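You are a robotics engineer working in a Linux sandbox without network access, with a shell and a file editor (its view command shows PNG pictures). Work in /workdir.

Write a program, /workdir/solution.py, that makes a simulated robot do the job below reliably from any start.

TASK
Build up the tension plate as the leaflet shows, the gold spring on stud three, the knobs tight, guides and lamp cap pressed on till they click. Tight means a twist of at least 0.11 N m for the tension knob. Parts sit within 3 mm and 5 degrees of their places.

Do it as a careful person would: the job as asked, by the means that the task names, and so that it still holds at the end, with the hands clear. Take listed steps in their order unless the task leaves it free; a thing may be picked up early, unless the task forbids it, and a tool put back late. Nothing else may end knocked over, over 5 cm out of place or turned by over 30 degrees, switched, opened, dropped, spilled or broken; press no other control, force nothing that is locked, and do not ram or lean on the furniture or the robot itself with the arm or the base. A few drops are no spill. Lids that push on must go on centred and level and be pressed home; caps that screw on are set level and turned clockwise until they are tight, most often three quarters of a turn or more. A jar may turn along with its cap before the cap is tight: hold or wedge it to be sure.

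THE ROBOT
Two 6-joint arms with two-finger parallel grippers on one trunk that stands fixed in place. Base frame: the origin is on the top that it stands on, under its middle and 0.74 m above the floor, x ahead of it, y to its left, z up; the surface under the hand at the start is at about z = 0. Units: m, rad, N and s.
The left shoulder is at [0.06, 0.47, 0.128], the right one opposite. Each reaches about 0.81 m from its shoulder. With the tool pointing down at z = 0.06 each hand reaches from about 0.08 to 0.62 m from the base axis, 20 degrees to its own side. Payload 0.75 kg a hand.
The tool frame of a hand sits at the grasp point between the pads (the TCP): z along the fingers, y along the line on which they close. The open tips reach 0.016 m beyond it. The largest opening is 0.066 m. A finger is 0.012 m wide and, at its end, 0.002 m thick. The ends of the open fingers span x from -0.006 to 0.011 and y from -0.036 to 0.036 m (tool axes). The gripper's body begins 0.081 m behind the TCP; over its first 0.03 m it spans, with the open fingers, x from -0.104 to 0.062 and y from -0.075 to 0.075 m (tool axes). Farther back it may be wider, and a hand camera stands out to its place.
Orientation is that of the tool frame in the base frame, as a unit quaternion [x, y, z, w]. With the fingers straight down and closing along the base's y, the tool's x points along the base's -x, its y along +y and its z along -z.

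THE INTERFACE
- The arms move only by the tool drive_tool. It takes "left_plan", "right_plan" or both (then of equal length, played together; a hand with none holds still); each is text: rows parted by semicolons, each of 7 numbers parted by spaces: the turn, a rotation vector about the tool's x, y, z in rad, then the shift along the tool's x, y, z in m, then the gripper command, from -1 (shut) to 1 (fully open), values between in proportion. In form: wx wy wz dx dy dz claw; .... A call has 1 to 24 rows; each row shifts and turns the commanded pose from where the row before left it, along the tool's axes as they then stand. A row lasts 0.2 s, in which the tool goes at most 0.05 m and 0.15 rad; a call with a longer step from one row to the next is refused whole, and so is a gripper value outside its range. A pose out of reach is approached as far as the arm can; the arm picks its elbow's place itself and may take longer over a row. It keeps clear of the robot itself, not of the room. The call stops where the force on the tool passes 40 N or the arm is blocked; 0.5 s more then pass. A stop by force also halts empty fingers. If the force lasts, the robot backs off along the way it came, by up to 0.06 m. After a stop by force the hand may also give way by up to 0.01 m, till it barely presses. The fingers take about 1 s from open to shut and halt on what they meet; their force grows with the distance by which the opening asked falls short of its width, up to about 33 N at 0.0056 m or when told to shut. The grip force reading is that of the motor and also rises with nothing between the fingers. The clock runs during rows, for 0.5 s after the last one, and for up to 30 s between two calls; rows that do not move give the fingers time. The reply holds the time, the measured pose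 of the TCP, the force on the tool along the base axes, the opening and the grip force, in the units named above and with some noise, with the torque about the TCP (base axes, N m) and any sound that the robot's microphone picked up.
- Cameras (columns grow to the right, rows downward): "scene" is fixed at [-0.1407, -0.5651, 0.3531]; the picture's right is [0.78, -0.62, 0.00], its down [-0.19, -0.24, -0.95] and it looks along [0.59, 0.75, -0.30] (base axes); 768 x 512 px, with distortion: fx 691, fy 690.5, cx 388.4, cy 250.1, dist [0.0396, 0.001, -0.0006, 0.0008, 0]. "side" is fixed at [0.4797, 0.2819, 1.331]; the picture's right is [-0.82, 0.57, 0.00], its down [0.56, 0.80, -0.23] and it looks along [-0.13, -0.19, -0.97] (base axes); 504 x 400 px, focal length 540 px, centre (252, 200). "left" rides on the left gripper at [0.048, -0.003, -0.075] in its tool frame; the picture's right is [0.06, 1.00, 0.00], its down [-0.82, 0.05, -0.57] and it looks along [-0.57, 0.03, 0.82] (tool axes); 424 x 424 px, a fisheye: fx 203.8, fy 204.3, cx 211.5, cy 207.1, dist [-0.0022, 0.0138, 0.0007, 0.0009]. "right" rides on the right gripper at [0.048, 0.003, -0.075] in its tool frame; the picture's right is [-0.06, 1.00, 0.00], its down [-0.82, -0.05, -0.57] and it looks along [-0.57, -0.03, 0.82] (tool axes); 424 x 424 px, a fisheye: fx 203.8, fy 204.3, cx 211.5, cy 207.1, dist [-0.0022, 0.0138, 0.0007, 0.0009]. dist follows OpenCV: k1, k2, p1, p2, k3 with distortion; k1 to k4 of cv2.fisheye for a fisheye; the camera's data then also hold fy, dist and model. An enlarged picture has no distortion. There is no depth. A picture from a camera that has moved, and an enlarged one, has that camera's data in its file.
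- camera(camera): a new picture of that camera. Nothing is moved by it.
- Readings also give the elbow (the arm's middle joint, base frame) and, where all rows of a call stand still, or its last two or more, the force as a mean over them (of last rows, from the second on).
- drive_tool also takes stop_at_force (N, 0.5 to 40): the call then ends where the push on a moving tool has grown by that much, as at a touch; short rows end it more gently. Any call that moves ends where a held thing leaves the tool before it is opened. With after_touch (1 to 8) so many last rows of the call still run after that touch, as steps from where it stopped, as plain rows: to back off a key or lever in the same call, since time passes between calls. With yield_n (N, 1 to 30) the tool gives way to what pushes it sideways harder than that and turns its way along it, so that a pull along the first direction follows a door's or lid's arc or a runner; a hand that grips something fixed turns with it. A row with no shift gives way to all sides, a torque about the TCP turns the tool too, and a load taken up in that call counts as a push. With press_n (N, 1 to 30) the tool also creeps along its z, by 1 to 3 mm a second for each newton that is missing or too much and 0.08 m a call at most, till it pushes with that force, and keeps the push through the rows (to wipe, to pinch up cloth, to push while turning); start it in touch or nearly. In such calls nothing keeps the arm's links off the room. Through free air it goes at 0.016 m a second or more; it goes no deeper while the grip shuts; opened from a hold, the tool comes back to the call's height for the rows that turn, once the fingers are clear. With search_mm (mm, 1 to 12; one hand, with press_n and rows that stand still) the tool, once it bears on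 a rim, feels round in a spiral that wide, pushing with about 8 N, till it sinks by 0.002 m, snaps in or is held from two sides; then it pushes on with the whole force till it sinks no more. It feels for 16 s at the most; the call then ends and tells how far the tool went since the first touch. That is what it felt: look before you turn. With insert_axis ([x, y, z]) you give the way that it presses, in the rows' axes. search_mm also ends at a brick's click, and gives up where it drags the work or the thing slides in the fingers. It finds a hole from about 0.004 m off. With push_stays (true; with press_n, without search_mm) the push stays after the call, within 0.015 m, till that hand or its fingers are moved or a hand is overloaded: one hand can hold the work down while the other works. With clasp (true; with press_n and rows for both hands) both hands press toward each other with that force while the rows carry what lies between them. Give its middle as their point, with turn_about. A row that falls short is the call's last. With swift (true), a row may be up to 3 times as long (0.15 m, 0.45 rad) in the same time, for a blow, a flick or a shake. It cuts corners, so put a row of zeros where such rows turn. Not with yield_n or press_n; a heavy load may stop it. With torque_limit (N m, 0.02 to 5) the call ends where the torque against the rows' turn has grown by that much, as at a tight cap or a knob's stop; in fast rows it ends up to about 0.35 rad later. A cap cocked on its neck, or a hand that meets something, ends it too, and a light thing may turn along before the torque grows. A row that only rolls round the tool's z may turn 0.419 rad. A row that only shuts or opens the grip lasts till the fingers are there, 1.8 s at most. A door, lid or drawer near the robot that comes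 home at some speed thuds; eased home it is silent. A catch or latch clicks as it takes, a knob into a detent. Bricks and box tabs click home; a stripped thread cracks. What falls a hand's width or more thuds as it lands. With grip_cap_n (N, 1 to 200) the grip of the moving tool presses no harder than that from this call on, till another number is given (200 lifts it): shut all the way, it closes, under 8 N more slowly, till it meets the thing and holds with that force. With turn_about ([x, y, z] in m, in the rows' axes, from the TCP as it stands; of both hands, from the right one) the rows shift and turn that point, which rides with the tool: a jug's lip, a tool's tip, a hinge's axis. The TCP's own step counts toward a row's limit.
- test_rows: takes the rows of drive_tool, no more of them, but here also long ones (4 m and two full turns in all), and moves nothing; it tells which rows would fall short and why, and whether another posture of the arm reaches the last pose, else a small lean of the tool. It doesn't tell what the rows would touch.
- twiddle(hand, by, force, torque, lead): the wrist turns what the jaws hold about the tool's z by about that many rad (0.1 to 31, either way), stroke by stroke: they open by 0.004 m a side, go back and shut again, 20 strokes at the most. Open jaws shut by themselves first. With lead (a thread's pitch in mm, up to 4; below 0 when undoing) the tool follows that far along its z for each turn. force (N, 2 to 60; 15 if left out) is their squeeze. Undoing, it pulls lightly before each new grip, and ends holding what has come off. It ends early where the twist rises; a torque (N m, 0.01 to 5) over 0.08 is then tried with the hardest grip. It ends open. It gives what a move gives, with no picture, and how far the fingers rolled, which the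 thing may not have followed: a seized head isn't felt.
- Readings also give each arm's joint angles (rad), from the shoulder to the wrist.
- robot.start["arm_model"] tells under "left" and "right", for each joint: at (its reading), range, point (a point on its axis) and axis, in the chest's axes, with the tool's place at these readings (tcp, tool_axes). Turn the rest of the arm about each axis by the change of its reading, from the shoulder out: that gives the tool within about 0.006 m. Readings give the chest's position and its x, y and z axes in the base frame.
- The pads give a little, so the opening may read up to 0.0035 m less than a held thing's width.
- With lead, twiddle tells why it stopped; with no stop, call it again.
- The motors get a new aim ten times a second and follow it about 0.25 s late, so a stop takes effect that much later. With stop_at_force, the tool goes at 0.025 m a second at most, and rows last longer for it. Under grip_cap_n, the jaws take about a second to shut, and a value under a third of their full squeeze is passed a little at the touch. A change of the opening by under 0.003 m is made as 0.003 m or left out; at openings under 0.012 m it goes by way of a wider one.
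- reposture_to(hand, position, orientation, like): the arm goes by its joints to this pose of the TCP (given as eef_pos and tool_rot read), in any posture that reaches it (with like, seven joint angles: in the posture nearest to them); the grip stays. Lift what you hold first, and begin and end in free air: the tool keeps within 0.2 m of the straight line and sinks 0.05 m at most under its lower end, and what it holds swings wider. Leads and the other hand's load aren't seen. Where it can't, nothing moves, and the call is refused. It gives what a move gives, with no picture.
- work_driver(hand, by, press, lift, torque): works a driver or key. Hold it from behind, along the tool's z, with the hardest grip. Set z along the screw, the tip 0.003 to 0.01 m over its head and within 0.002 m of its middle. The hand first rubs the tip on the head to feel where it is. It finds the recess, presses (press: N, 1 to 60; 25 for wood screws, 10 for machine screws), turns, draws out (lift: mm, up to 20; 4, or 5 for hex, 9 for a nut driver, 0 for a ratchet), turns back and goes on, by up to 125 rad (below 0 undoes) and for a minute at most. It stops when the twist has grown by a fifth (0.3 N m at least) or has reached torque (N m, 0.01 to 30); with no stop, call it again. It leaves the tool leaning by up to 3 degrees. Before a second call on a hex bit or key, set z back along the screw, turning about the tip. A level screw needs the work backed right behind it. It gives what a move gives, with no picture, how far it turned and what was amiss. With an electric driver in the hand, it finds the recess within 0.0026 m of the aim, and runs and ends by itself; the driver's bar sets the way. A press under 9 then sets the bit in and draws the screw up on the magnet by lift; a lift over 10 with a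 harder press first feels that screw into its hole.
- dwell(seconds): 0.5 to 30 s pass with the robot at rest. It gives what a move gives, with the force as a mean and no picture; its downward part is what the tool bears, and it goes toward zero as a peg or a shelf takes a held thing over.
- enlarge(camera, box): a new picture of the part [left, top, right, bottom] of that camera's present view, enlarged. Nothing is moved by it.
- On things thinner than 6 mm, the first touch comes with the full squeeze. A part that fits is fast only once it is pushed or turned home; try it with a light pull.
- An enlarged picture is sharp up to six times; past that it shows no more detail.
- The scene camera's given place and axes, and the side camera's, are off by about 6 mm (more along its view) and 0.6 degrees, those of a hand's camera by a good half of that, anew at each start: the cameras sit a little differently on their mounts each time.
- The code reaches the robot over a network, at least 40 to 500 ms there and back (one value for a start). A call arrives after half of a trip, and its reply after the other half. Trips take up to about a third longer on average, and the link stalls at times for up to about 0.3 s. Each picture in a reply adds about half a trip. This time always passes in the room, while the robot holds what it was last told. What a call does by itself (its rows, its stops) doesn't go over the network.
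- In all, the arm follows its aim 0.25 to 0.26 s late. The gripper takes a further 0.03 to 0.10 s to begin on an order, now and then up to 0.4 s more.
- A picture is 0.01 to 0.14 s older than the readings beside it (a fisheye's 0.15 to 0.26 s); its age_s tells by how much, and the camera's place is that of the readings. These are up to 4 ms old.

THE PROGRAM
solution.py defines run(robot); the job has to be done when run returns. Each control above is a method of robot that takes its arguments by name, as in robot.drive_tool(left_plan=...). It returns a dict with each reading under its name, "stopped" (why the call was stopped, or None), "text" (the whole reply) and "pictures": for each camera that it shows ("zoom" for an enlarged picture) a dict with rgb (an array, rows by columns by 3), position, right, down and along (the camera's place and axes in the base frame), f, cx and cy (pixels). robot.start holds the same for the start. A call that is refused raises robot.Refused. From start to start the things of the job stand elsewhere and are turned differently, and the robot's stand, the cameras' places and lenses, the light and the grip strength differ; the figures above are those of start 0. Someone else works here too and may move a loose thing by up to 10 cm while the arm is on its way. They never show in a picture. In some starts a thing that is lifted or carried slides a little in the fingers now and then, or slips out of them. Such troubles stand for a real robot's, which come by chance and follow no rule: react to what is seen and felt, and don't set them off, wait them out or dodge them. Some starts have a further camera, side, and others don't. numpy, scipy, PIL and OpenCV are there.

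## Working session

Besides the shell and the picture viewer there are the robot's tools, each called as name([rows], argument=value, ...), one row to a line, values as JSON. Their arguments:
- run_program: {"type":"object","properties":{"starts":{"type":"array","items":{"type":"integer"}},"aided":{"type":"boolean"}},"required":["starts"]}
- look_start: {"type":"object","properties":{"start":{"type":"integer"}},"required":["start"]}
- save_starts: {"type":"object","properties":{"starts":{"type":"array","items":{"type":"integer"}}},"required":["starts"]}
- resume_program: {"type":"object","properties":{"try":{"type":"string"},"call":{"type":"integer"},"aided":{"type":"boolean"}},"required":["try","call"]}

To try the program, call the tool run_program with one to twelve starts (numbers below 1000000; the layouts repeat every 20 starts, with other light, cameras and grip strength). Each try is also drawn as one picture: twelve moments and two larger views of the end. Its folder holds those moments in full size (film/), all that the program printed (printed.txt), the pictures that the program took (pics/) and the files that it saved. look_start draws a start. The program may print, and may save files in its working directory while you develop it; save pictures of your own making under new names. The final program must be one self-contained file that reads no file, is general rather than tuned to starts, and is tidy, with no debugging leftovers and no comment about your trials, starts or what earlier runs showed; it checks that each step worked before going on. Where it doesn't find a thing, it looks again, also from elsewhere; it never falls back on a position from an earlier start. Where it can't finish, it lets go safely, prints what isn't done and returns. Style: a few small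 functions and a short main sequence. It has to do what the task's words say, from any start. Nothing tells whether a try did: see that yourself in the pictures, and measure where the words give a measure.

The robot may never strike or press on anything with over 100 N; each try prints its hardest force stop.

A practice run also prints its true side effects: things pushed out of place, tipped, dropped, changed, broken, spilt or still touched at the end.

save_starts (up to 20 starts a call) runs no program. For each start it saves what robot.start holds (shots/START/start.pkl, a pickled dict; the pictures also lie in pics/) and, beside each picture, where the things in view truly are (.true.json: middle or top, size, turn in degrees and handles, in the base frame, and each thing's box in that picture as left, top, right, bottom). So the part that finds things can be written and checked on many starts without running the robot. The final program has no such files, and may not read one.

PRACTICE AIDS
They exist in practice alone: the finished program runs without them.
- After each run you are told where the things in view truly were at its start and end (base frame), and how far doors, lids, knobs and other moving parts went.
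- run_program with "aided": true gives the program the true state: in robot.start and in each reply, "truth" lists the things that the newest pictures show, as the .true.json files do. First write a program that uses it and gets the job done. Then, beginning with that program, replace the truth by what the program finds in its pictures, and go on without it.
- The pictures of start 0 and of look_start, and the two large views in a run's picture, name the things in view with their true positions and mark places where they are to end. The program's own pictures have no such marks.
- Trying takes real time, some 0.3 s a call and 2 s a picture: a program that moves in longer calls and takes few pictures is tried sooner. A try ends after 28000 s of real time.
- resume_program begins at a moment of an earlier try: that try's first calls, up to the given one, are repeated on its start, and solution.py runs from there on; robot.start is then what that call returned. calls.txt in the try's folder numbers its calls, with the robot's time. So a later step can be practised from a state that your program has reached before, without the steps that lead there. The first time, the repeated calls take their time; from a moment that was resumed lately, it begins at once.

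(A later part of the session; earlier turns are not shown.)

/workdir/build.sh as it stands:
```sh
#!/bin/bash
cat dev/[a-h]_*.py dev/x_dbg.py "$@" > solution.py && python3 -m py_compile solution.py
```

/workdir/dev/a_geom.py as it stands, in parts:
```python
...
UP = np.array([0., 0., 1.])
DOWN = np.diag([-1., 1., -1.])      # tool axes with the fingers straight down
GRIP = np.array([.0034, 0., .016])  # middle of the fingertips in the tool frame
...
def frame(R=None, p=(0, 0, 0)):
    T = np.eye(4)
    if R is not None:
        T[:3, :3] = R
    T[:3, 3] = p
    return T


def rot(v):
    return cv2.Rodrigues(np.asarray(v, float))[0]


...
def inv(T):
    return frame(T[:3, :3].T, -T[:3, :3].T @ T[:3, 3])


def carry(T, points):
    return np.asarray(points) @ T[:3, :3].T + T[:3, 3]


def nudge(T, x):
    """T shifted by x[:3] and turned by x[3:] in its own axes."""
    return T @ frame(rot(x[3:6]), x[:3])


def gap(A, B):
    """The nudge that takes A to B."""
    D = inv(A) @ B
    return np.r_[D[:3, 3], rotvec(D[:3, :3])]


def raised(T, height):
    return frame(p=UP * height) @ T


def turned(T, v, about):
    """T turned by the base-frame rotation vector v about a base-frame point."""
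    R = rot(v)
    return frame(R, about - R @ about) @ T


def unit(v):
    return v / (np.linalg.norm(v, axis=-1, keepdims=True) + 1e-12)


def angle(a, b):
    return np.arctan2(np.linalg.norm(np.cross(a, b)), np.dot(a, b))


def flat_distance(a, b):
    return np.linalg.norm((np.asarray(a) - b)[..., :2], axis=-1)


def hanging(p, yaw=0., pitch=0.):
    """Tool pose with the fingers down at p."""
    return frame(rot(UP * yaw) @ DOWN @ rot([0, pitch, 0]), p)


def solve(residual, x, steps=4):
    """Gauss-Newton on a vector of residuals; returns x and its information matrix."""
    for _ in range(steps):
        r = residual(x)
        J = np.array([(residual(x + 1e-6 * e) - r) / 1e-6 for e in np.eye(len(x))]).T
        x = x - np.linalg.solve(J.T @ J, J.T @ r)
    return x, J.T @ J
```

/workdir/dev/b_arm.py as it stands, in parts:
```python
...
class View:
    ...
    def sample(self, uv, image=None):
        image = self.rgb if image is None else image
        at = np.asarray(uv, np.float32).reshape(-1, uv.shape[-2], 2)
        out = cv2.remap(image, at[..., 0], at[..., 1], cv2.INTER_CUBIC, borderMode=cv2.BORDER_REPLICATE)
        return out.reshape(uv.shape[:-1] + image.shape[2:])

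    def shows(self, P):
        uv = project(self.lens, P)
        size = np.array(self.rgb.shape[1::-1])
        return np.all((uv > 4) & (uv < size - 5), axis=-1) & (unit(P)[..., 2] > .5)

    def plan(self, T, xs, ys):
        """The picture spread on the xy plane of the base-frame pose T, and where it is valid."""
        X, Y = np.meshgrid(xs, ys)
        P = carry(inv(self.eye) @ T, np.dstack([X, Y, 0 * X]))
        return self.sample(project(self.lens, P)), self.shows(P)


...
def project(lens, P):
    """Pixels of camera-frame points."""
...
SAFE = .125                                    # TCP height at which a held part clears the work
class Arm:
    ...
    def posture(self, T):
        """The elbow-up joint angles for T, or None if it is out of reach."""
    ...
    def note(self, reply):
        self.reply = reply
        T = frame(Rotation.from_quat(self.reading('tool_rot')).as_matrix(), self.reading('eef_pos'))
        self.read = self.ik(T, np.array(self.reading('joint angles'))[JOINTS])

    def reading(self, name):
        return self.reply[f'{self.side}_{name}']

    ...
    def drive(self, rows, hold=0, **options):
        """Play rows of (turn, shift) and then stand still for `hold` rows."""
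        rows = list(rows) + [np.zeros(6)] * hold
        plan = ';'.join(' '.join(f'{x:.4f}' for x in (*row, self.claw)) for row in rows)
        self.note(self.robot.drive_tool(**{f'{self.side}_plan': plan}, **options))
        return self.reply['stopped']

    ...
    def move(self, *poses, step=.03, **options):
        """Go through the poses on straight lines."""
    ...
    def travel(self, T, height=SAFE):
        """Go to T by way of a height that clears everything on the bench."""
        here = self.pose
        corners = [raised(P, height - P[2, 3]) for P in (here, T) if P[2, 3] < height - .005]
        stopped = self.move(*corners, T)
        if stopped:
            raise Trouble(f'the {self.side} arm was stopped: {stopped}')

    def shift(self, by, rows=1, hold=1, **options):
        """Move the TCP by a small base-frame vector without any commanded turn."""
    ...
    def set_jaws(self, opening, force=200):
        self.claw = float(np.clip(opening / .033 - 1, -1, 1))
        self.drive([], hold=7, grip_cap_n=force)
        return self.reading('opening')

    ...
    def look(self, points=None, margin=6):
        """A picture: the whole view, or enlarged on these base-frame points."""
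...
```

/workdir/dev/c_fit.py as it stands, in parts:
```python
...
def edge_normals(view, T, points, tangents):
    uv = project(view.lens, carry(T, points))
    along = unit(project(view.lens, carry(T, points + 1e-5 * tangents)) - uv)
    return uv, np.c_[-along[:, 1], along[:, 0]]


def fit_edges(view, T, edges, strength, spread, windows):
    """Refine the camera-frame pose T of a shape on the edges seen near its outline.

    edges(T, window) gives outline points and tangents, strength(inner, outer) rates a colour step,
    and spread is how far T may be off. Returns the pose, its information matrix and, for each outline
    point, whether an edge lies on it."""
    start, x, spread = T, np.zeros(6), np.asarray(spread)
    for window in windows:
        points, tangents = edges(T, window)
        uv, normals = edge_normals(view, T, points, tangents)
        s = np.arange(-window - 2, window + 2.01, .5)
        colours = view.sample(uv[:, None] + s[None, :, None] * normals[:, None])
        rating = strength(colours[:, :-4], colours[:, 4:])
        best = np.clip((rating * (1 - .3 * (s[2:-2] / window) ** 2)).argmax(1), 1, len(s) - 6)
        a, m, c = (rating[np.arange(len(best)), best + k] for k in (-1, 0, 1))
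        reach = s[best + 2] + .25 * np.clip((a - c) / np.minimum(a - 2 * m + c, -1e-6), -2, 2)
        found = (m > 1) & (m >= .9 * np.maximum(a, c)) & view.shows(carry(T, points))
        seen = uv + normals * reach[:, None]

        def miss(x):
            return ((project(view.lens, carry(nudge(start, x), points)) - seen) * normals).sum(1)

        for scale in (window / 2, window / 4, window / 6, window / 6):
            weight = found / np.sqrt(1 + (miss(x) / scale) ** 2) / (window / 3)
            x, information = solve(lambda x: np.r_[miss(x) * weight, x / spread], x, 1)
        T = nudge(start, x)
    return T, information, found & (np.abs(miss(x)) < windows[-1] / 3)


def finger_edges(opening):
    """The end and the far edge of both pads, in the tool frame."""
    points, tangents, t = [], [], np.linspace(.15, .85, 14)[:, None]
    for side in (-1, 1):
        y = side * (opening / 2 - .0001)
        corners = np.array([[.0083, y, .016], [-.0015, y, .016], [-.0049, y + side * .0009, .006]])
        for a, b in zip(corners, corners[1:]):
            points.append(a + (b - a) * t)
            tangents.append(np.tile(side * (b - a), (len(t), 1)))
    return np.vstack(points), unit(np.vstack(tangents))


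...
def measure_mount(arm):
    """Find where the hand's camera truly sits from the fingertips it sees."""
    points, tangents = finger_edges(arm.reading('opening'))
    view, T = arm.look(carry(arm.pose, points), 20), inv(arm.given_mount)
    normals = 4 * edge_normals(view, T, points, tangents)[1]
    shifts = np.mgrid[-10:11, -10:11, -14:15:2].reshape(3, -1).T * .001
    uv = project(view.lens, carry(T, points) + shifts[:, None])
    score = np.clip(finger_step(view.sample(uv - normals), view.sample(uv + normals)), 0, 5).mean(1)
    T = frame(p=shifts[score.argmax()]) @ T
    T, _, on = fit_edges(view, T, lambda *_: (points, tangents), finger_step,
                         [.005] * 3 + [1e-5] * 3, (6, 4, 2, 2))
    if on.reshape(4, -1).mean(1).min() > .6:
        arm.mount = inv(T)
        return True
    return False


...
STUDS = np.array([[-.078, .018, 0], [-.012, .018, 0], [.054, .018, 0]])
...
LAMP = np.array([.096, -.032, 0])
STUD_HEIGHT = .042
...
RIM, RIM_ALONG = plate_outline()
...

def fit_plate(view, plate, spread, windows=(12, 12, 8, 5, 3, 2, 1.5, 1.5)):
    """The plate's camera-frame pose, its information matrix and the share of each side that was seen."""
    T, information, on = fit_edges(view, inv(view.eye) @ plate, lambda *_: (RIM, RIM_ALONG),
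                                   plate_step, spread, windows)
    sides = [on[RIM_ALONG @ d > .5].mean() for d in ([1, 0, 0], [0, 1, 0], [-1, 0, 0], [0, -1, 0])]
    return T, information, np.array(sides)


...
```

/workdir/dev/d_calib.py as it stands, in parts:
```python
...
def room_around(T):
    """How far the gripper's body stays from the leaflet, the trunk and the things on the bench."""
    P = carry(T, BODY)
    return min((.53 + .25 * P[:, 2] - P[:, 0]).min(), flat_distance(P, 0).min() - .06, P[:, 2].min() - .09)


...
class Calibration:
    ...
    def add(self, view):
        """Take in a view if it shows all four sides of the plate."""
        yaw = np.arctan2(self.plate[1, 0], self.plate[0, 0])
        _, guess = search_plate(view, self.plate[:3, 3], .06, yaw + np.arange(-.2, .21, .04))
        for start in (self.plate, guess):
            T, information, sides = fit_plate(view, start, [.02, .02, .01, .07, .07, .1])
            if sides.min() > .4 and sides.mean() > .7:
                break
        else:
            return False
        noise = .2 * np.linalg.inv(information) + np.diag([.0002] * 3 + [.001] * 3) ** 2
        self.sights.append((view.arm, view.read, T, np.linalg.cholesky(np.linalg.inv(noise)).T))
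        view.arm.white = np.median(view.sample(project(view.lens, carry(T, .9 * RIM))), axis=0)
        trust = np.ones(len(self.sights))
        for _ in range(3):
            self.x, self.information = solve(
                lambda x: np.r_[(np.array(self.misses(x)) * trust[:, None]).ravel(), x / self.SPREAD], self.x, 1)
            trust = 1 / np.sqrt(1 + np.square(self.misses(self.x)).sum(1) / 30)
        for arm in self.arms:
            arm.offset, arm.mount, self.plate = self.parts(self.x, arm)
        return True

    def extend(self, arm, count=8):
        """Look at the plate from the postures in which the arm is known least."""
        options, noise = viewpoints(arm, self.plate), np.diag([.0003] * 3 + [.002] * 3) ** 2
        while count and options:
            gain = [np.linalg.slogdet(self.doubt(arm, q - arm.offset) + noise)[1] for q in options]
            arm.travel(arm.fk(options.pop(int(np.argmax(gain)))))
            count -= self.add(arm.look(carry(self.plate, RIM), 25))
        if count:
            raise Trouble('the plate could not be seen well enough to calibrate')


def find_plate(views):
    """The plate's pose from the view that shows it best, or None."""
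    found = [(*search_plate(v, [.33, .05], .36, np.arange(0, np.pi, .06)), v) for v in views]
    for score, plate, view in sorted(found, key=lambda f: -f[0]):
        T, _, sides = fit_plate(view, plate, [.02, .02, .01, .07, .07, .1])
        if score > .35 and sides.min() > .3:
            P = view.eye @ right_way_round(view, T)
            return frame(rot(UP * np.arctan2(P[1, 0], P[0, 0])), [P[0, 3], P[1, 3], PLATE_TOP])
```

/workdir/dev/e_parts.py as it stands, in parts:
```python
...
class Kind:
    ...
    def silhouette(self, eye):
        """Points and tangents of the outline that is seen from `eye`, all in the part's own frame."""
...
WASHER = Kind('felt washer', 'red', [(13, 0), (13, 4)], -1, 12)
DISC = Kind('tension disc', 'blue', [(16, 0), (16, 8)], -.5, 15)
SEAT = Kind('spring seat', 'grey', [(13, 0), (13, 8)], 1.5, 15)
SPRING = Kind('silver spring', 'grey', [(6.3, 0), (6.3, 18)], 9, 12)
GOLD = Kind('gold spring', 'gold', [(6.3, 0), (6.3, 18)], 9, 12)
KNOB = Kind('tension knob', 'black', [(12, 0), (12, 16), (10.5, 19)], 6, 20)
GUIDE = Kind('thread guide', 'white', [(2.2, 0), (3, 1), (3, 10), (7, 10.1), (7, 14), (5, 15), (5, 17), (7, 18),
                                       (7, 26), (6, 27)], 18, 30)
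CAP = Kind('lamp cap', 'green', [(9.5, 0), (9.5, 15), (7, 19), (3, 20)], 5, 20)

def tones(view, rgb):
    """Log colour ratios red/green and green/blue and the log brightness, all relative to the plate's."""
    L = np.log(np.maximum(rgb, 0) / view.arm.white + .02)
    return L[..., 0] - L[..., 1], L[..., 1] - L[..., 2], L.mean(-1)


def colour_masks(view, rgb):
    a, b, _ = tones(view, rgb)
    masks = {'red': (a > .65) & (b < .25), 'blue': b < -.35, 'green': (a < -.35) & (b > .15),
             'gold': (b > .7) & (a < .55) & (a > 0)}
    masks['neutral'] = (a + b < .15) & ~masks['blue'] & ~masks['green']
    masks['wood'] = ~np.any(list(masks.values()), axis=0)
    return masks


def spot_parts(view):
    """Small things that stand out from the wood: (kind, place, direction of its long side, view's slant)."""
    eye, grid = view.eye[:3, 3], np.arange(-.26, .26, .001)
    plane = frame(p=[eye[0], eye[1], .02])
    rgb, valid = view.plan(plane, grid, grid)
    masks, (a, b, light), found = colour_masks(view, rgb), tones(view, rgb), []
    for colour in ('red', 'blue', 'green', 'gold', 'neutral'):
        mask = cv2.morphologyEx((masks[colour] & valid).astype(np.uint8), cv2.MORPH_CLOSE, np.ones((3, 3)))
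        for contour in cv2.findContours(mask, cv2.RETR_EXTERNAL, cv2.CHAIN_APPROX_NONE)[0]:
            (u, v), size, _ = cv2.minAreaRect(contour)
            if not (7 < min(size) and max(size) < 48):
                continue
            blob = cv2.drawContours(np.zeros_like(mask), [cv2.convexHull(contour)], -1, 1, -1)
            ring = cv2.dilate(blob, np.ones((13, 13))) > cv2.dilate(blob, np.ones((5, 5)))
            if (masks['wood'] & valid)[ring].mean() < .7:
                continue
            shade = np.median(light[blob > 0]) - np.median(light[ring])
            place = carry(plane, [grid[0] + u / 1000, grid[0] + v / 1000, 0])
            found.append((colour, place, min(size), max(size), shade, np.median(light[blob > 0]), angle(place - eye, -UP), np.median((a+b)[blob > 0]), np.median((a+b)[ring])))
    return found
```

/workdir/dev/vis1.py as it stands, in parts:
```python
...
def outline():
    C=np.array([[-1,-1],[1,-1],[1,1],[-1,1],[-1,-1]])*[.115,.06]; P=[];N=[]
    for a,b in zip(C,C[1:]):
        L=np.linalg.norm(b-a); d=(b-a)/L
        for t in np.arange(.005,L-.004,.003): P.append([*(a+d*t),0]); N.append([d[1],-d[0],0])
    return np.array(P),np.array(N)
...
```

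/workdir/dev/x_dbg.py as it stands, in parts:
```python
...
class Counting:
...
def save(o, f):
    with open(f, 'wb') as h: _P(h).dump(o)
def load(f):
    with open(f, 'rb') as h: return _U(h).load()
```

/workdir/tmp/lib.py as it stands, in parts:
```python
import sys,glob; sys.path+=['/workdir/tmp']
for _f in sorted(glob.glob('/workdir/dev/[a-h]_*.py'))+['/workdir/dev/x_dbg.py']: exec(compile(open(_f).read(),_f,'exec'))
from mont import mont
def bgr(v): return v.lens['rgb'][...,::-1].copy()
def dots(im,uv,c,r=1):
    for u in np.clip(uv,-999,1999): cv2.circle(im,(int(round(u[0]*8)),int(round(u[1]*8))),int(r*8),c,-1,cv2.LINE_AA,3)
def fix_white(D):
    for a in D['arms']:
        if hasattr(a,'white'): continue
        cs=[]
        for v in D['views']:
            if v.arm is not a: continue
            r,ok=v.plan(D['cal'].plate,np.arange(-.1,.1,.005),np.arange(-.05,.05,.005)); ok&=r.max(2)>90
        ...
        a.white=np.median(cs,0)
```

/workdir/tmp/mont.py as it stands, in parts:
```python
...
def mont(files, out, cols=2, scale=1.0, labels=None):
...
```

```bash
cd /workdir && python3 - <<'E'
s=open('dev/c_fit.py').read()
a=s.index('def fit_edges'); b=s.index('def finger_edges')
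s=s[:a]+'''def fit_edges(view, T, edges, strength, doubt, windows, swell=.1):
    """Refine the camera-frame pose T of a shape on the edges seen near its outline.

    edges(T) gives outline points and tangents, strength(inner, outer) rates a colour step, doubt is the
    covariance of T and swell how many pixels too large or small the shape may look. Returns the pose,
    its covariance and, for each outline point, whether an edge lies on it."""
    start, x, prior = T, np.zeros(7), np.linalg.cholesky(np.linalg.inv(doubt)).T
    for window in windows:
        points, tangents = edges(T)
        uv, normals = edge_normals(view, T, points, tangents)
        s = np.arange(-window - 2, window + 2.01, .5)
        colours = view.sample(uv[:, None] + (s[None, :, None] + x[6]) * normals[:, None])
        rating = strength(colours[:, :-4], colours[:, 4:])
        best = np.clip((rating * (1 - .3 * (s[2:-2] / window) ** 2)).argmax(1), 1, len(s) - 6)
        a, m, c = (rating[np.arange(len(best)), best + k] for k in (-1, 0, 1))
        reach = x[6] + s[best + 2] + .25 * np.clip((a - c) / np.minimum(a - 2 * m + c, -1e-6), -2, 2)
        found = (m > 1) & (m >= np.maximum(a, c)) & view.shows(carry(T, points))
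        seen = uv + normals * reach[:, None]

        def miss(x):
            return ((project(view.lens, carry(nudge(start, x), points)) - seen) * normals).sum(1) + x[6]

        for scale in (window / 2, window / 4, window / 6, window / 6):
            weight = found / np.sqrt(1 + (miss(x) / scale) ** 2) / (window / 3)
            x, information = solve(lambda x: np.r_[miss(x) * weight, prior @ x[:6], x[6] / swell], x, 1)
        T = nudge(start, x)
    return T, np.linalg.inv(information)[:6, :6], found & (np.abs(miss(x)) < windows[-1] / 3)


'''+s[b:]
s=s.replace("""    T, _, on = fit_edges(view, T, lambda *_: (points, tangents), finger_step,
                         [.005] * 3 + [1e-5] * 3, (6, 4, 2, 2))""","""    T, _, on = fit_edges(view, T, lambda _: (points, tangents), finger_step, spread(.005, 1e-5), (6, 4, 2, 2))""")
s=s.replace('''def fit_plate(view, plate, spread, windows=(12, 12, 8, 5, 3, 2, 1.5, 1.5)):
    """The plate's camera-frame pose, its information matrix and the share of each side that was seen."""
    T, information, on = fit_edges(view, inv(view.eye) @ plate, lambda *_: (RIM, RIM_ALONG),
                                   plate_step, spread, windows)
''','''def fit_plate(view, plate, doubt=spread((.02, .02, .01), .07), windows=(12, 12, 8, 5, 3, 2, 1.5, 1.5)):
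    """The plate's camera-frame pose, its covariance and the share of each side that was seen."""
    T, doubt, on = fit_edges(view, inv(view.eye) @ plate, lambda _: (RIM, RIM_ALONG), plate_step, doubt, windows)
''').replace("return T, information, np.array(sides)","return T, doubt, np.array(sides)")
open('dev/c_fit.py','w').write(s)
s=open('dev/a_geom.py').read()
s=s.replace('''def solve(''','''def spread(shift, turn):
    """Covariance of a pose that is uncertain by these shifts and turns."""
    return np.diag(np.r_[np.ones(3) * shift, np.ones(3) * turn] ** 2)


def solve(''')
open('dev/a_geom.py','w').write(s)
s=open('dev/d_calib.py').read()
s=s.replace("T, information, sides = fit_plate(view, start, [.02, .02, .01, .07, .07, .1])","T, doubt, sides = fit_plate(view, start)").replace("noise = .2 * np.linalg.inv(information) + np.diag([.0002] * 3 + [.001] * 3) ** 2","noise = .5 * doubt + spread(.0002, .001)").replace("np.diag([.0003] * 3 + [.002] * 3) ** 2","spread(.0003, .002)").replace("fit_plate(view, plate, [.02, .02, .01, .07, .07, .1])","fit_plate(view, plate)")
open('dev/d_calib.py','w').write(s)
s=open('dev/e_parts.py').read()
s=s[:s.index('def tones')]+'''def tones(view, rgb):
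    """Log colour ratios red/green and green/blue and the log brightness, all relative to the plate's."""
    L = np.log(np.maximum(rgb, 0) / view.arm.white + .02)
    return L[..., 0] - L[..., 1], L[..., 1] - L[..., 2], L.mean(-1)


def colour_masks(a, b):
    masks = {'red': (a > .65) & (b < .25), 'blue': b < -.35, 'green': (a < -.35) & (b > .15),
             'gold': (b > .7) & (a < .55) & (a > 0)}
    wood = cv2.medianBlur(np.clip((a + b) * 400, 70, 200).astype(np.uint8), 61) / 400
    tinted = cv2.dilate((masks['blue'] | masks['green']).astype(np.uint8), np.ones((9, 9)))
    masks['neutral'] = (a + b < .42 * wood) & (tinted == 0)
    return masks


def name_blob(colour, width, length, shade):
    """The kind of part that a blob of this colour, size (mm) and brightness against its ground is."""
    if colour == 'neutral':
        if shade < -.2 and width > 16:
            return KNOB
        if width > 21:
            return SEAT
        return GUIDE if shade > .1 and width > 12.5 and length > 22 else SPRING
    kind = {'red': WASHER, 'blue': DISC, 'green': CAP, 'gold': GOLD}[colour]
    return kind if length > 1400 * kind.radius else None


def spot_parts(view, reach=.26):
    """Small things that stand out from the wood, as (kind, place, slant of the view on it)."""
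    eye, grid = view.eye[:3, 3], np.arange(-reach, reach, .001)
    plane = frame(p=[eye[0], eye[1], .02])
    rgb, valid = view.plan(plane, grid, grid)
    a, b, light = tones(view, rgb)
    found = []
    for colour, mask in colour_masks(a, b).items():
        mask = cv2.morphologyEx((mask & valid).astype(np.uint8), cv2.MORPH_CLOSE, np.ones((3, 3)))
        for contour in cv2.findContours(mask, cv2.RETR_EXTERNAL, cv2.CHAIN_APPROX_NONE)[0]:
            (u, v), size, _ = cv2.minAreaRect(contour)
            if min(size) < 7 or max(size) > 44:
                continue
            blob = cv2.drawContours(np.zeros_like(mask), [cv2.convexHull(contour)], -1, 1, -1)
            ring = cv2.dilate(blob, np.ones((17, 17))) > cv2.dilate(blob, np.ones((7, 7)))
            warmth, ground = np.median((a + b)[blob > 0]), np.median((a + b)[ring])
            if valid[ring].mean() < .8 or not .12 < ground < .7 or abs(warmth - ground) < .17:
                continue
            kind = name_blob(colour, *sorted(size), np.median(light[blob > 0]) - np.median(light[ring]))
            place = carry(plane, [grid[0] + u / 1000, grid[0] + v / 1000, 0])
            if kind:
                found.append((kind, place, angle(place - eye, -UP)))
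    return found


def colour_step(inner, outer):
    """How clearly two colours differ; a mere shadow counts little."""
    d = np.log((np.maximum(outer, 0) + 12) / (np.maximum(inner, 0) + 12))
    light = d.mean(-1, keepdims=True)
    return np.sqrt(np.square(d - light).sum(-1) / .02 ** 2 + (light[..., 0] / .1) ** 2)


def pixels_per_mm(view, T):
    return view.lens['f'] / T[2, 3] / 1000


def outline_scores(view, kind, poses, shifts, blur):
    """For each camera-frame pose and shift, how well edges within `blur` mm support the outline."""
    scores = []
    for T in poses:
        points, tangents = (e[::2] for e in kind.silhouette(inv(T)[:3, 3]))
        step = edge_normals(view, T, points, tangents)[1] * blur * pixels_per_mm(view, T)
        uv = project(view.lens, carry(T, points) + shifts[:, None])
        rating = colour_step(view.sample(uv - step), view.sample(uv + step))
        scores.append((rating / (rating + 6)).mean(1))
    return np.array(scores)


def fit_part(view, kind, pose, doubt, windows=(1.5, 1, .6, .4, .3)):
    """Refine a part's base-frame pose; windows are in mm. Also gives the share of its outline found."""
    T = inv(view.eye) @ pose
    scale = pixels_per_mm(view, T)
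    T, doubt, on = fit_edges(view, T, lambda T: kind.silhouette(inv(T)[:3, 3]), colour_step, doubt,
                             [max(1.5, w * scale) for w in windows], .08 * scale)
    return view.eye @ T, doubt, on.mean()


def resting(kind, place, axis):
    """The pose of a part with its middle at `place` and its upper end along `axis`."""
    side = unit(np.cross(UP, axis)) if abs(axis[2]) < .9 else np.array([0., 1., 0.])
    R = np.c_[np.cross(side, axis), side, axis]
    return frame(R, place - R @ kind.middle)


def place_part(view, kind, place, axes, span=.008):
    """Fit a part near `place` in the best of the given attitudes; returns pose, covariance, share found."""
    to_camera = inv(view.eye)
    poses = [to_camera @ resting(kind, place, axis) for axis in axes]
    ray = unit(carry(to_camera, place))
    across = unit(np.cross(ray, [0, 1, 0]))
    grid = np.arange(-span, span + .0001, .001)
    shifts = np.array(np.meshgrid(grid, grid, [-.012, 0, .012])).reshape(3, -1).T @ [across, np.cross(ray, across), ray]
    scores = outline_scores(view, kind, poses, shifts, 1)
    fits = []
    for k in np.argsort(-scores.max(1))[:3]:
        pose = view.eye @ frame(p=shifts[scores[k].argmax()]) @ poses[k]
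        turn = (.01, .01, 1e-4) if abs(axes[k][2]) > .9 else (.2, .08, 1e-4)
        fits.append(fit_part(view, kind, pose, spread(.01, turn)))
    return max(fits, key=lambda fit: fit[2])


LYING = [np.array([np.cos(a), np.sin(a), 0]) for a in np.arange(0, 2 * np.pi, np.pi / 12)]


'''
open('dev/e_parts.py','w').write(s)
E
cat > tmp/t6.py <<'E'
exec(open('tmp/lib.py').read())
ims=[];lab=[]
for S in (0,8):
    D=load(f'runs/013_start{S}/data.pkl'); fix_white(D)
    for t,p,v in D['close']:
        F=[f for f in spot_parts(v,.12) if flat_distance(f[1],p)<.02]
        if not F: print('none',t['name']); continue
        kind,pl,_=F[0]; e=v.eye[:3,3]; pl=e+(pl-e)*(p[2]-e[2])/(pl[2]-e[2])
        t0=time.time(); T,C,sh=place_part(v,kind,pl,LYING if kind is GUIDE else [UP]); 
        print(kind.name,(carry(T,kind.middle)-p)*1e3,np.sqrt(np.diag(C))[:3]*1e3,round(sh,2),T[:3,2],round(time.time()-t0,2))
        im=bgr(v); Tc=inv(v.eye)@T; uv=project(v.lens,carry(Tc,kind.silhouette(inv(Tc)[:3,3])[0])); dots(im,uv,(0,255,255),.8)
        c=uv.mean(0); w=int(np.ptp(uv,axis=0).max()*1.3); ims.append(cv2.resize(cv2.getRectSubPix(im,(w,w),tuple(c)),(190,190),interpolation=cv2.INTER_AREA)); lab.append(f'{sh:.2f}')
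mont(ims,'tmp/a.png',8,1,lab)
E
python3 tmp/t6.py
```

```text
felt washer [-2.07 -1.61 -2.25] [0.22 0.31 0.85] 0.34 [ 0. -0.  1.] 0.02
tension disc [-3.19 -0.59  0.21] [0.23 0.03 0.58] 0.71 [-0. -0.  1.] 0.03
spring seat [ 2.19 -0.43 -9.19] [0.31 0.09 0.78] 0.24 [ 0. -0.  1.] 0.02
felt washer [-0.12 -0.24 -3.96] [0.33 0.06 0.84] 0.34 [0.01 0.   1.  ] 0.02
tension disc [-2.04 -0.61  0.11] [0.22 0.1  0.58] 0.63 [0.01 0.   1.  ] 0.03
spring seat [ 0.76  4.7  -9.17] [0.19 0.29 0.78] 0.26 [-0.  0.  1.] 0.02
felt washer [ 0.34 -0.61 -4.38] [0.36 0.07 0.85] 0.31 [ 0.01 -0.    1.  ] 0.02
tension disc [-2.59 -0.43  0.44] [0.11 0.22 0.57] 0.76 [-0. -0.  1.] 0.03
spring seat [ 1.76 -1.14 -6.76] [0.34 0.13 0.82] 0.17 [0. 0. 1.] 0.02
silver spring [  8.86   1.22 -13.02] [0.53 0.21 1.34] 0.34 [ 0. -0.  1.] 0.02
silver spring [  6.42  -2.25 -10.72] [0.51 0.16 1.32] 0.41 [-0.   -0.01  1.  ] 0.02
gold spring [ 5.16 -2.24 -7.44] [0.49 0.19 1.21] 0.45 [-0.  0.  1.] 0.02
tension knob [ 2.64 -0.56 -3.94] [0.28 0.11 0.71] 0.32 [-0.   -0.01  1.  ] 0.03
silver spring [-6.19 -1.89  7.64] [0.41 0.26 1.28] 0.25 [ 0. -0.  1.] 0.02
tension knob [ 2.99  0.13 -3.35] [0.29 0.06 0.69] 0.42 [-0. -0.  1.] 0.02
felt washer [-0.43 -1.78 -2.34] [0.28 0.1  0.8 ] 0.28 [ 0.01 -0.    1.  ] 0.02
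tension disc [-2.49 -0.18  1.25] [0.11 0.16 0.55] 0.78 [-0.01 -0.    1.  ] 0.06
spring seat [-0.76  2.33 -4.42] [0.18 0.26 0.77] 0.24 [0. 0. 1.] 0.02
felt washer [ 0.08 -2.92 -2.9 ] [0.22 0.26 0.82] 0.32 [ 0. -0.  1.] 0.02
tension disc [-1.45 -0.12  1.09] [0.21 0.03 0.56] 0.73 [ 0. -0.  1.] 0.03
spring seat [ 1.55  0.42 -4.38] [0.3  0.11 0.79] 0.19 [0. 0. 1.] 0.02
felt washer [ 1.47 -0.85 -2.54] [0.31 0.06 0.8 ] 0.32 [0.01 0.   1.  ] 0.02
tension disc [-0.54 -0.36  1.08] [0.21 0.03 0.55] 0.71 [-0. -0.  1.] 0.03
spring seat [ 2.14 -1.65 -2.86] [0.3  0.11 0.75] 0.15 [ 0. -0.  1.] 0.02
silver spring [  7.53   4.15 -17.53] [0.49 0.28 1.4 ] 0.42 [-0.  0.  1.] 0.02
silver spring [  4.32   3.27 -11.57] [0.4  0.32 1.32] 0.32 [ 0. -0.  1.] 0.02
gold spring [  4.5   -3.65 -12.52] [0.35 0.38 1.31] 0.44 [0.   0.01 1.  ] 0.02
tension knob [ 0.8  -0.65 -1.12] [0.24 0.07 0.63] 0.57 [0. 0. 1.] 0.03
silver spring [ 11.53   3.99 -11.95] [0.58 0.1  1.4 ] 0.28 [0.   0.01 1.  ] 0.02
tension knob [ 0.99 -0.95 -0.87] [0.23 0.11 0.63] 0.39 [ 0. -0.  1.] 0.03
```

View /workdir/tmp/a.png

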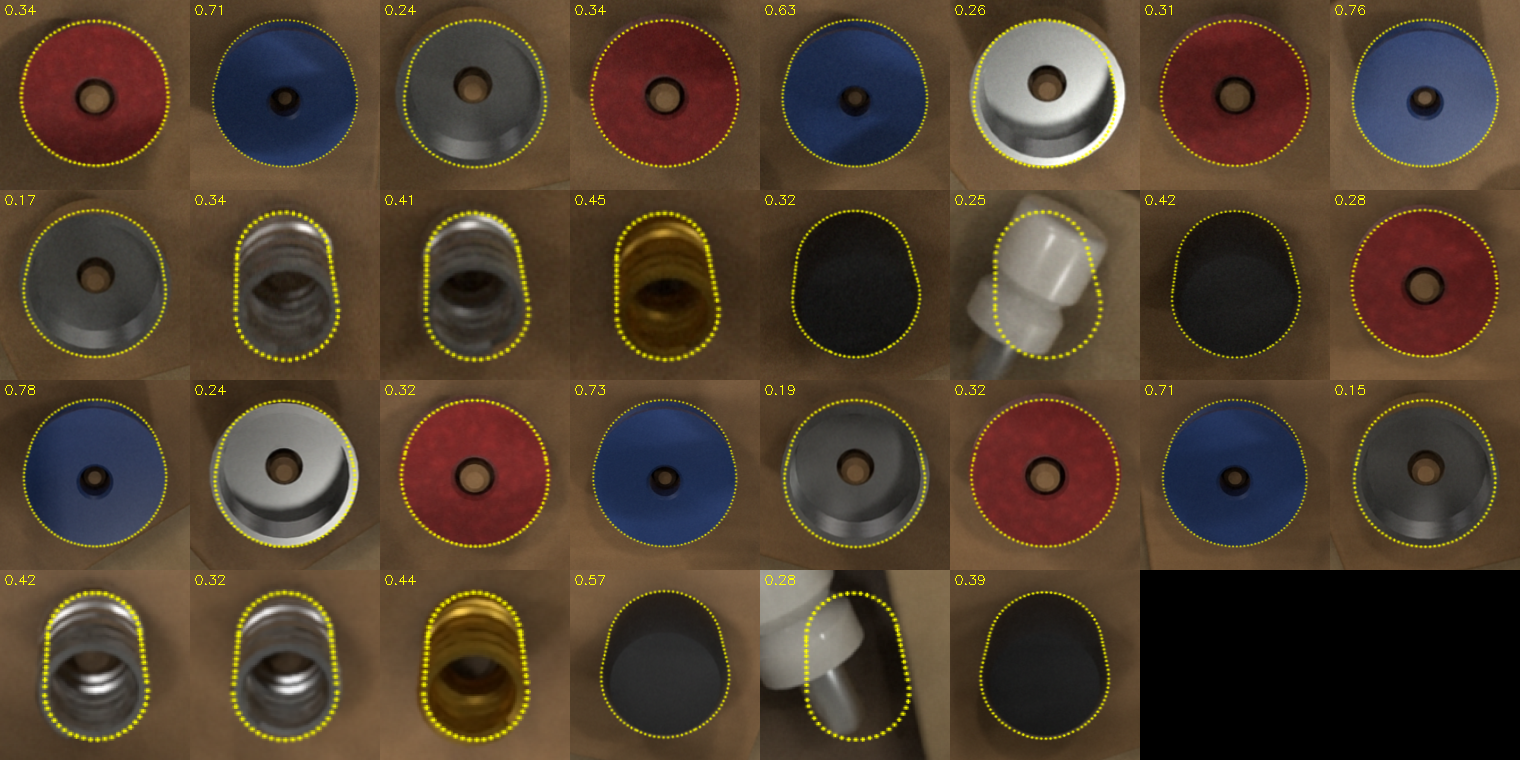

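```bash
cd /workdir && ls runs/013_start19/*.pkl && tail -3 runs/013_start19/calls.txt | cut -c1-200 && cat >> dev/x_dbg.py <<'E'
def fix_white(D):
    for a in D['arms']:
        if hasattr(a,'white'): continue
        cs=[]
        for v in D['views']:
            if v.arm is not a: continue
            r,ok=v.plan(D['cal'].plate,np.arange(-.1,.1,.005),np.arange(-.05,.05,.005)); ok&=r.max(2)>90
            if ok.sum()>100: cs.append(np.median(r[ok],0))
        a.white=np.median(cs,0)
def box(p,w): return p+np.array([[x,y,z] for x in(-w,w) for y in(-w,w) for z in(-w/2,w/2)])*[1,1,1]
def say(a,tag): print(tag,a.reply['t'],'tips',carry(a.pose,GRIP)*1e3,'F',a.reading('ft_force'),'open',a.reading('opening'),'grip',a.reading('grasp_force'),a.reply['stopped'],[l for l in a.reply['text'].split('\n') if not l.startswith(('left','right','chest','t:'))])
E
cat > dev/exp5.py <<'E'
def lower(arm,point,goal,heights,gain=.7,**kw):
    out=[]
    for h in heights:
        miss=goal+UP*h/1000-carry(arm.pose,point); miss[2]=min(miss[2],0)
        if h==0 and miss[2]>-.0004: break
        st=arm.shift(miss*[gain,gain,1],rows=2,**kw); out.append((carry(arm.pose,point)-goal)*1e3)
        if st: print('stopped',st); break
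    print('   lower',' '.join(f'({x:.1f} {y:.1f} {z:.1f})' for x,y,z in out))
def run(robot):
    robot=Counting(robot); D=load('/workdir/runs/013_start19/state82.pkl'); fix_white(D)
    for a in D['arms']: a.robot=robot
    a=D['arms'][0]; plate=D['cal'].plate; D['multi']=[]; D['hand']=[]; D['plate']=[]
    F=sorted([f for v in D['views'] for f in spot_parts(v)],key=lambda f:f[2])
    rng=np.random.default_rng(0); level=0
    try:
        for kind,z0,seat in [(WASHER,.025,0),(DISC,.025,.004),(SEAT,.025,.012),(SPRING,.021,.0135),(KNOB,.021,.04),(CAP,.006,0),(GUIDE,0,0)]:
            C=[f for f in F if f[0] is kind and f[2]<.62 and .15<f[1][0]<.53]
            p=min(C,key=lambda f:flat_distance(f[1],a.shoulder)+f[2]*.05)[1]; p[2]=z0+kind.height/2
            a.set_jaws(.066)
            for k in range(6):
                # look from several sides
                for _ in range(3000):
                    T=turned(hanging(p,rng.uniform(-3,3)),np.r_[rng.normal(0,.4,2),0],p); T=nudge(T,[-.015,0,-.085,0,0,0])
                    slant=angle(p-(T@a.mount)[:3,3],-UP)
                    if a.posture(T) is not None and room_around(T)>.01 and T[2,3]>.095 and slant>min(.16*k,.8-_*.0003): break
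                else: continue
                a.travel(T); D['multi'].append((kind.name,p.copy(),a.look(box(p,.017))))
            if kind is GUIDE: break
            a.travel(hanging([p[0],p[1],z0+.06])); v=a.look(box(p,.02))
            T,_,sh=place_part(v,kind,p,[UP]); e=v.eye[:3,3]; m=carry(T,kind.middle); m=e+(m-e)*(p[2]-e[2])/(m[2]-e[2])
            print(kind.name,p*1e3,m*1e3,sh)
            tips=np.r_[m[:2],z0+kind.hold]
            a.set_jaws(2*kind.radius+.014)
            a.move(raised(hanging(tips)@frame(p=-GRIP),.016)); lower(a,GRIP,tips,[10,6,3,1,0,0,0]); say(a,'at')
            D['hand'].append((kind.name,'before',a.look(box(carry(a.pose,GRIP),.02))))
            a.set_jaws(0,kind.force); say(a,'shut')
            held=inv(a.pose)@np.r_[m[:2],z0,1]; print('held',held[:3]*1e3); held=held[:3]; held[1]=0
            D['hand'].append((kind.name,'shut',a.look(box(carry(a.pose,GRIP),.02))))
            a.shift(UP*.03,rows=4); say(a,'up'); a.travel(raised(a.pose,SAFE-a.pose[2,3]))
            D['hand'].append((kind.name,'up',a.look(box(carry(a.pose,GRIP),.018))))
            site=STUDS[2] if kind is not CAP else LAMP; top=STUD_HEIGHT if kind is not CAP else .010
            yaw=np.arctan2(plate[1,0],plate[0,0])+np.pi/2
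            G=lambda h:frame(plate[:3,:3]@rot(UP*np.pi/2)@DOWN,carry(plate,site+UP*h))@frame(p=-held)
            a.travel(G(top+.016)); v=a.look(); T,Cv,sides=fit_plate(v,plate,spread((.005,.005,.001),(.003,.003,.03)),(6,4,3,2,1.5,1.5))
            print('plate',gap(plate,v.eye@T)*1e3,sides,np.sqrt(np.diag(Cv))*1e3); D['plate'].append(v); plate=v.eye@T
            D['hand'].append((kind.name,'over',a.look(box(carry(a.pose,GRIP),.018))))
            lower(a,held,carry(plate,site+UP*top),[11,8,6,4,2,1]); say(a,'gate')
            D['hand'].append((kind.name,'gate',a.look(box(carry(a.pose,GRIP),.025))))
            if kind is KNOB:
                lower(a,held,carry(plate,site+UP*top),[-1,-3,-5],stop_at_force=6); say(a,'knob on')
                D['hand'].append((kind.name,'on',a.look(box(carry(a.pose,GRIP),.025))))
                save(D,f'state{robot.n}.pkl')
                for k in range(3):
                    r=robot.twiddle(hand='left',by=12,force=20,torque=.14,lead=1); a.note(r); say(a,'twiddle'); a.claw=a.reading('opening')/.033-1
                    D['hand'].append((kind.name,'tw',a.look(box(carry(a.pose,GRIP),.025))))
            elif kind is CAP:
                lower(a,held,carry(plate,site),[8,6,4,2,0,0,0],stop_at_force=15); say(a,'cap on')
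                a.drive([],hold=12,press_n=28); say(a,'press')
            else:
                rest=max(seat+.0008,.001-kind.hold)
                lower(a,held,carry(plate,site+UP*rest),[(top-rest)*1000-2,(top-rest)*1000-5,18,12,6,3,1,0,0],stop_at_force=10); say(a,'down')
            a.set_jaws(2*kind.radius+.01); say(a,'open'); a.shift(UP*.045,rows=5)
            D['hand'].append((kind.name,'after',a.look(box(carry(plate,site+UP*.02),.025))))
    finally:
        save(D,'data.pkl'); pickle.dump(robot.log,open('log.pkl','wb'))
E
./build.sh dev/exp5.py
```

```text
runs/013_start19/data.pkl
runs/013_start19/log.pkl
runs/013_start19/state82.pkl
95 270.6 s drive_tool
96 270.9 s enlarge
97 276.3 s drive_tool
```

resume_program(try="013_start19", call=82)

```text
start 19: the program ran to its end; ended at 1072 s after 342 calls; force stops 0; side effects: none; picture: runs/014_start19/film.png
truly, at the start (base frame, m): tension plate middle [0.367, 0.161, 0.039], turned -174.0 degrees; felt washer middle [0.289, 0.509, 0.027], turned 0.0 degrees; tension disc middle [0.359, 0.508, 0.029], turned 0.0 degrees; spring seat middle [0.429, 0.508, 0.029], turned 0.0 degrees; spring middle [0.358, -0.086, 0.03], turned 0.0 degrees; felt washer middle [0.289, 0.447, 0.027], turned 0.0 degrees; tension disc middle [0.359, 0.446, 0.029], turned 0.0 degrees; spring seat middle [0.429, 0.446, 0.029], turned 0.0 degrees; spring middle [0.358, 0.038, 0.03], turned 0.0 degrees; felt washer middle [0.289, 0.385, 0.027], turned 0.0 degrees; tension disc middle [0.359, 0.384, 0.029], turned 0.0 degrees; spring seat middle [0.429, 0.384, 0.029], turned 0.0 degrees; spring middle [0.358, -0.024, 0.03], turned 0.0 degrees; tension knob middle [0.428, 0.038, 0.031], turned 0.0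 degrees; thread guide middle [0.515, 0.219, 0.013], turned 44.0 degrees; tension knob middle [0.428, -0.024, 0.031], turned 0.0 degrees
truly, at the end (base frame, m): tension plate middle [0.365, 0.164, 0.039], turned -176.0 degrees; felt washer middle [0.277, 0.512, 0.027], turned 0.0 degrees; tension disc middle [0.347, 0.511, 0.029], turned 0.0 degrees; spring seat middle [0.417, 0.511, 0.029], turned 0.0 degrees; spring middle [0.357, -0.082, 0.03], turned 0.0 degrees; felt washer middle [0.312, 0.142, 0.032], turned -88.0 degrees; tension disc middle [0.312, 0.142, 0.038], turned -119.0 degrees; spring seat middle [0.313, 0.142, 0.046], turned -131.0 degrees; spring middle [0.313, 0.142, 0.053], turned -153.0 degrees; felt washer middle [0.277, 0.388, 0.027], turned 0.0 degrees; tension disc middle [0.347, 0.388, 0.029], turned 0.0 degrees; spring seat middle [0.417, 0.388, 0.029], turned 0.0 degrees; spring middle [0.357, -0.02, 0.03], turned 0.0 degrees; tension knob middle [0.312, 0.142, 0.073], turned -113.0 degrees; thread guide middle [0.514, 0.22, 0.013], turned 133.0 degrees; tension knob middle [0.347, 0.021, 0.031], turned 9.0 degrees
95 0.23 0.78] [0.2  0.09 0.22 2.32 2.69 1.01]
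   lower (2.3 -0.3 10.7) (0.9 -0.0 7.8) (-0.3 1.2 4.8) (-1.4 0.6 4.8) (-1.1 0.1 1.4) (-1.0 -0.1 0.2)
gate 782.2 tips [321.63 135.31  72.83] F [-0.3, 2.2, 0.4] open 0.0221 grip 18.1 None []
stopped stopped in row 3 (left hand): the force on the tool changed by as much as was asked; the commanded pose now lies on the row's line, as far along as the tool got
   lower (-0.6 -0.8 -0.7) (0.0 -1.8 -1.1) (0.8 -1.2 -3.9)
knob on 787.5 tips [323.45 134.24  68.79] F [0.3, -0.4, 2.7] open 0.0221 grip 17.7 stopped in row 3 (left hand): the force on the tool changed by as much as was asked; the commanded pose now lies on the row's line, as far along as the tool got ["stopped in row 3 (left hand): the force on the tool changed by as much as was asked; the commanded pose now lies on the row's line, as far along as the tool got"]
twiddle 837.9 tips [320.12 140.82  54.35] F [0.2, -1.4, 0.3] open 0.0353 grip 0.0 None ['fingers rolled: 12.008', 'strokes: 6']
twiddle 887.2 tips [317.89 140.36  50.38] F [0.0, 0.2, 0.5] open 0.0327 grip 0.0 None ['fingers rolled: 12.008', 'strokes: 5']
twiddle 928.1 tips [317.8  136.66  51.37] F [-2.1, 0.6, 2.5] open 0.0205 grip 19.2 the grip shut on nothing ['fingers rolled: 6.458', 'strokes: 3', 'stopped: the grip shut on nothing']
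open 931.1 tips [318.05 136.39  50.25] F [-1.4, 1.9, 1.2] open 0.0343 grip 0.0 None []
lamp cap [212.72 227.55  16.  ] [212.89 227.87  16.  ] 0.47435897435897434
   lower (0.7 -0.3 9.4) (0.7 -0.3 5.9) (0.1 1.1 3.1) (-0.0 0.7 0.0)
at 984.5 tips [212.88 228.62  11.03] F [-0.3, 0.0, 1.4] open 0.033 grip 0.1 None []
shut 987.9 tips [212.69 228.69  10.87] F [-0.8, 0.5, 3.6] open 0.0182 grip 18.5 None []
held [ 3.21 -0.81 20.87]
up 990.1 tips [209.6  234.14  32.64] F [-0.5, 0.4, -1.6] open 0.0182 grip 18.2 None []
plate [  1.33  -2.92   0.31   0.31  -0.47 -28.36] [0.82 0.41 0.23 0.14] [0.1  0.09 0.22 2.81 1.65 0.84]
   lower (0.8 -3.3 10.5) (-0.4 -1.3 7.2) (-0.7 -0.8 6.2) (-0.7 -0.3 4.7) (0.8 0.5 2.7) (0.9 0.4 -0.2)
gate 1007.3 tips [275.66 188.16  44.65] F [0.4, -1.0, 0.5] open 0.0182 grip 18.1 None []
   lower (0.8 0.6 7.7) (0.9 0.5 6.4) (1.0 0.6 4.3) (1.1 0.4 2.5) (1.6 -0.0 1.5) (1.8 -0.0 1.4) (1.9 -0.1 1.3)
cap on 1017.8 tips [276.71 187.73  36.19] F [0.2, 2.2, 14.6] open 0.0182 grip 18.4 None []
press 1021.1 tips [276.44 186.59  30.53] F [-2.2, 6.1, 29.9] open 0.0182 grip 18.6 None []
open 1023.5 tips [281.51 187.48  30.98] F [1.0, 4.8, 24.6] open 0.0287 grip 0.0 None []
```

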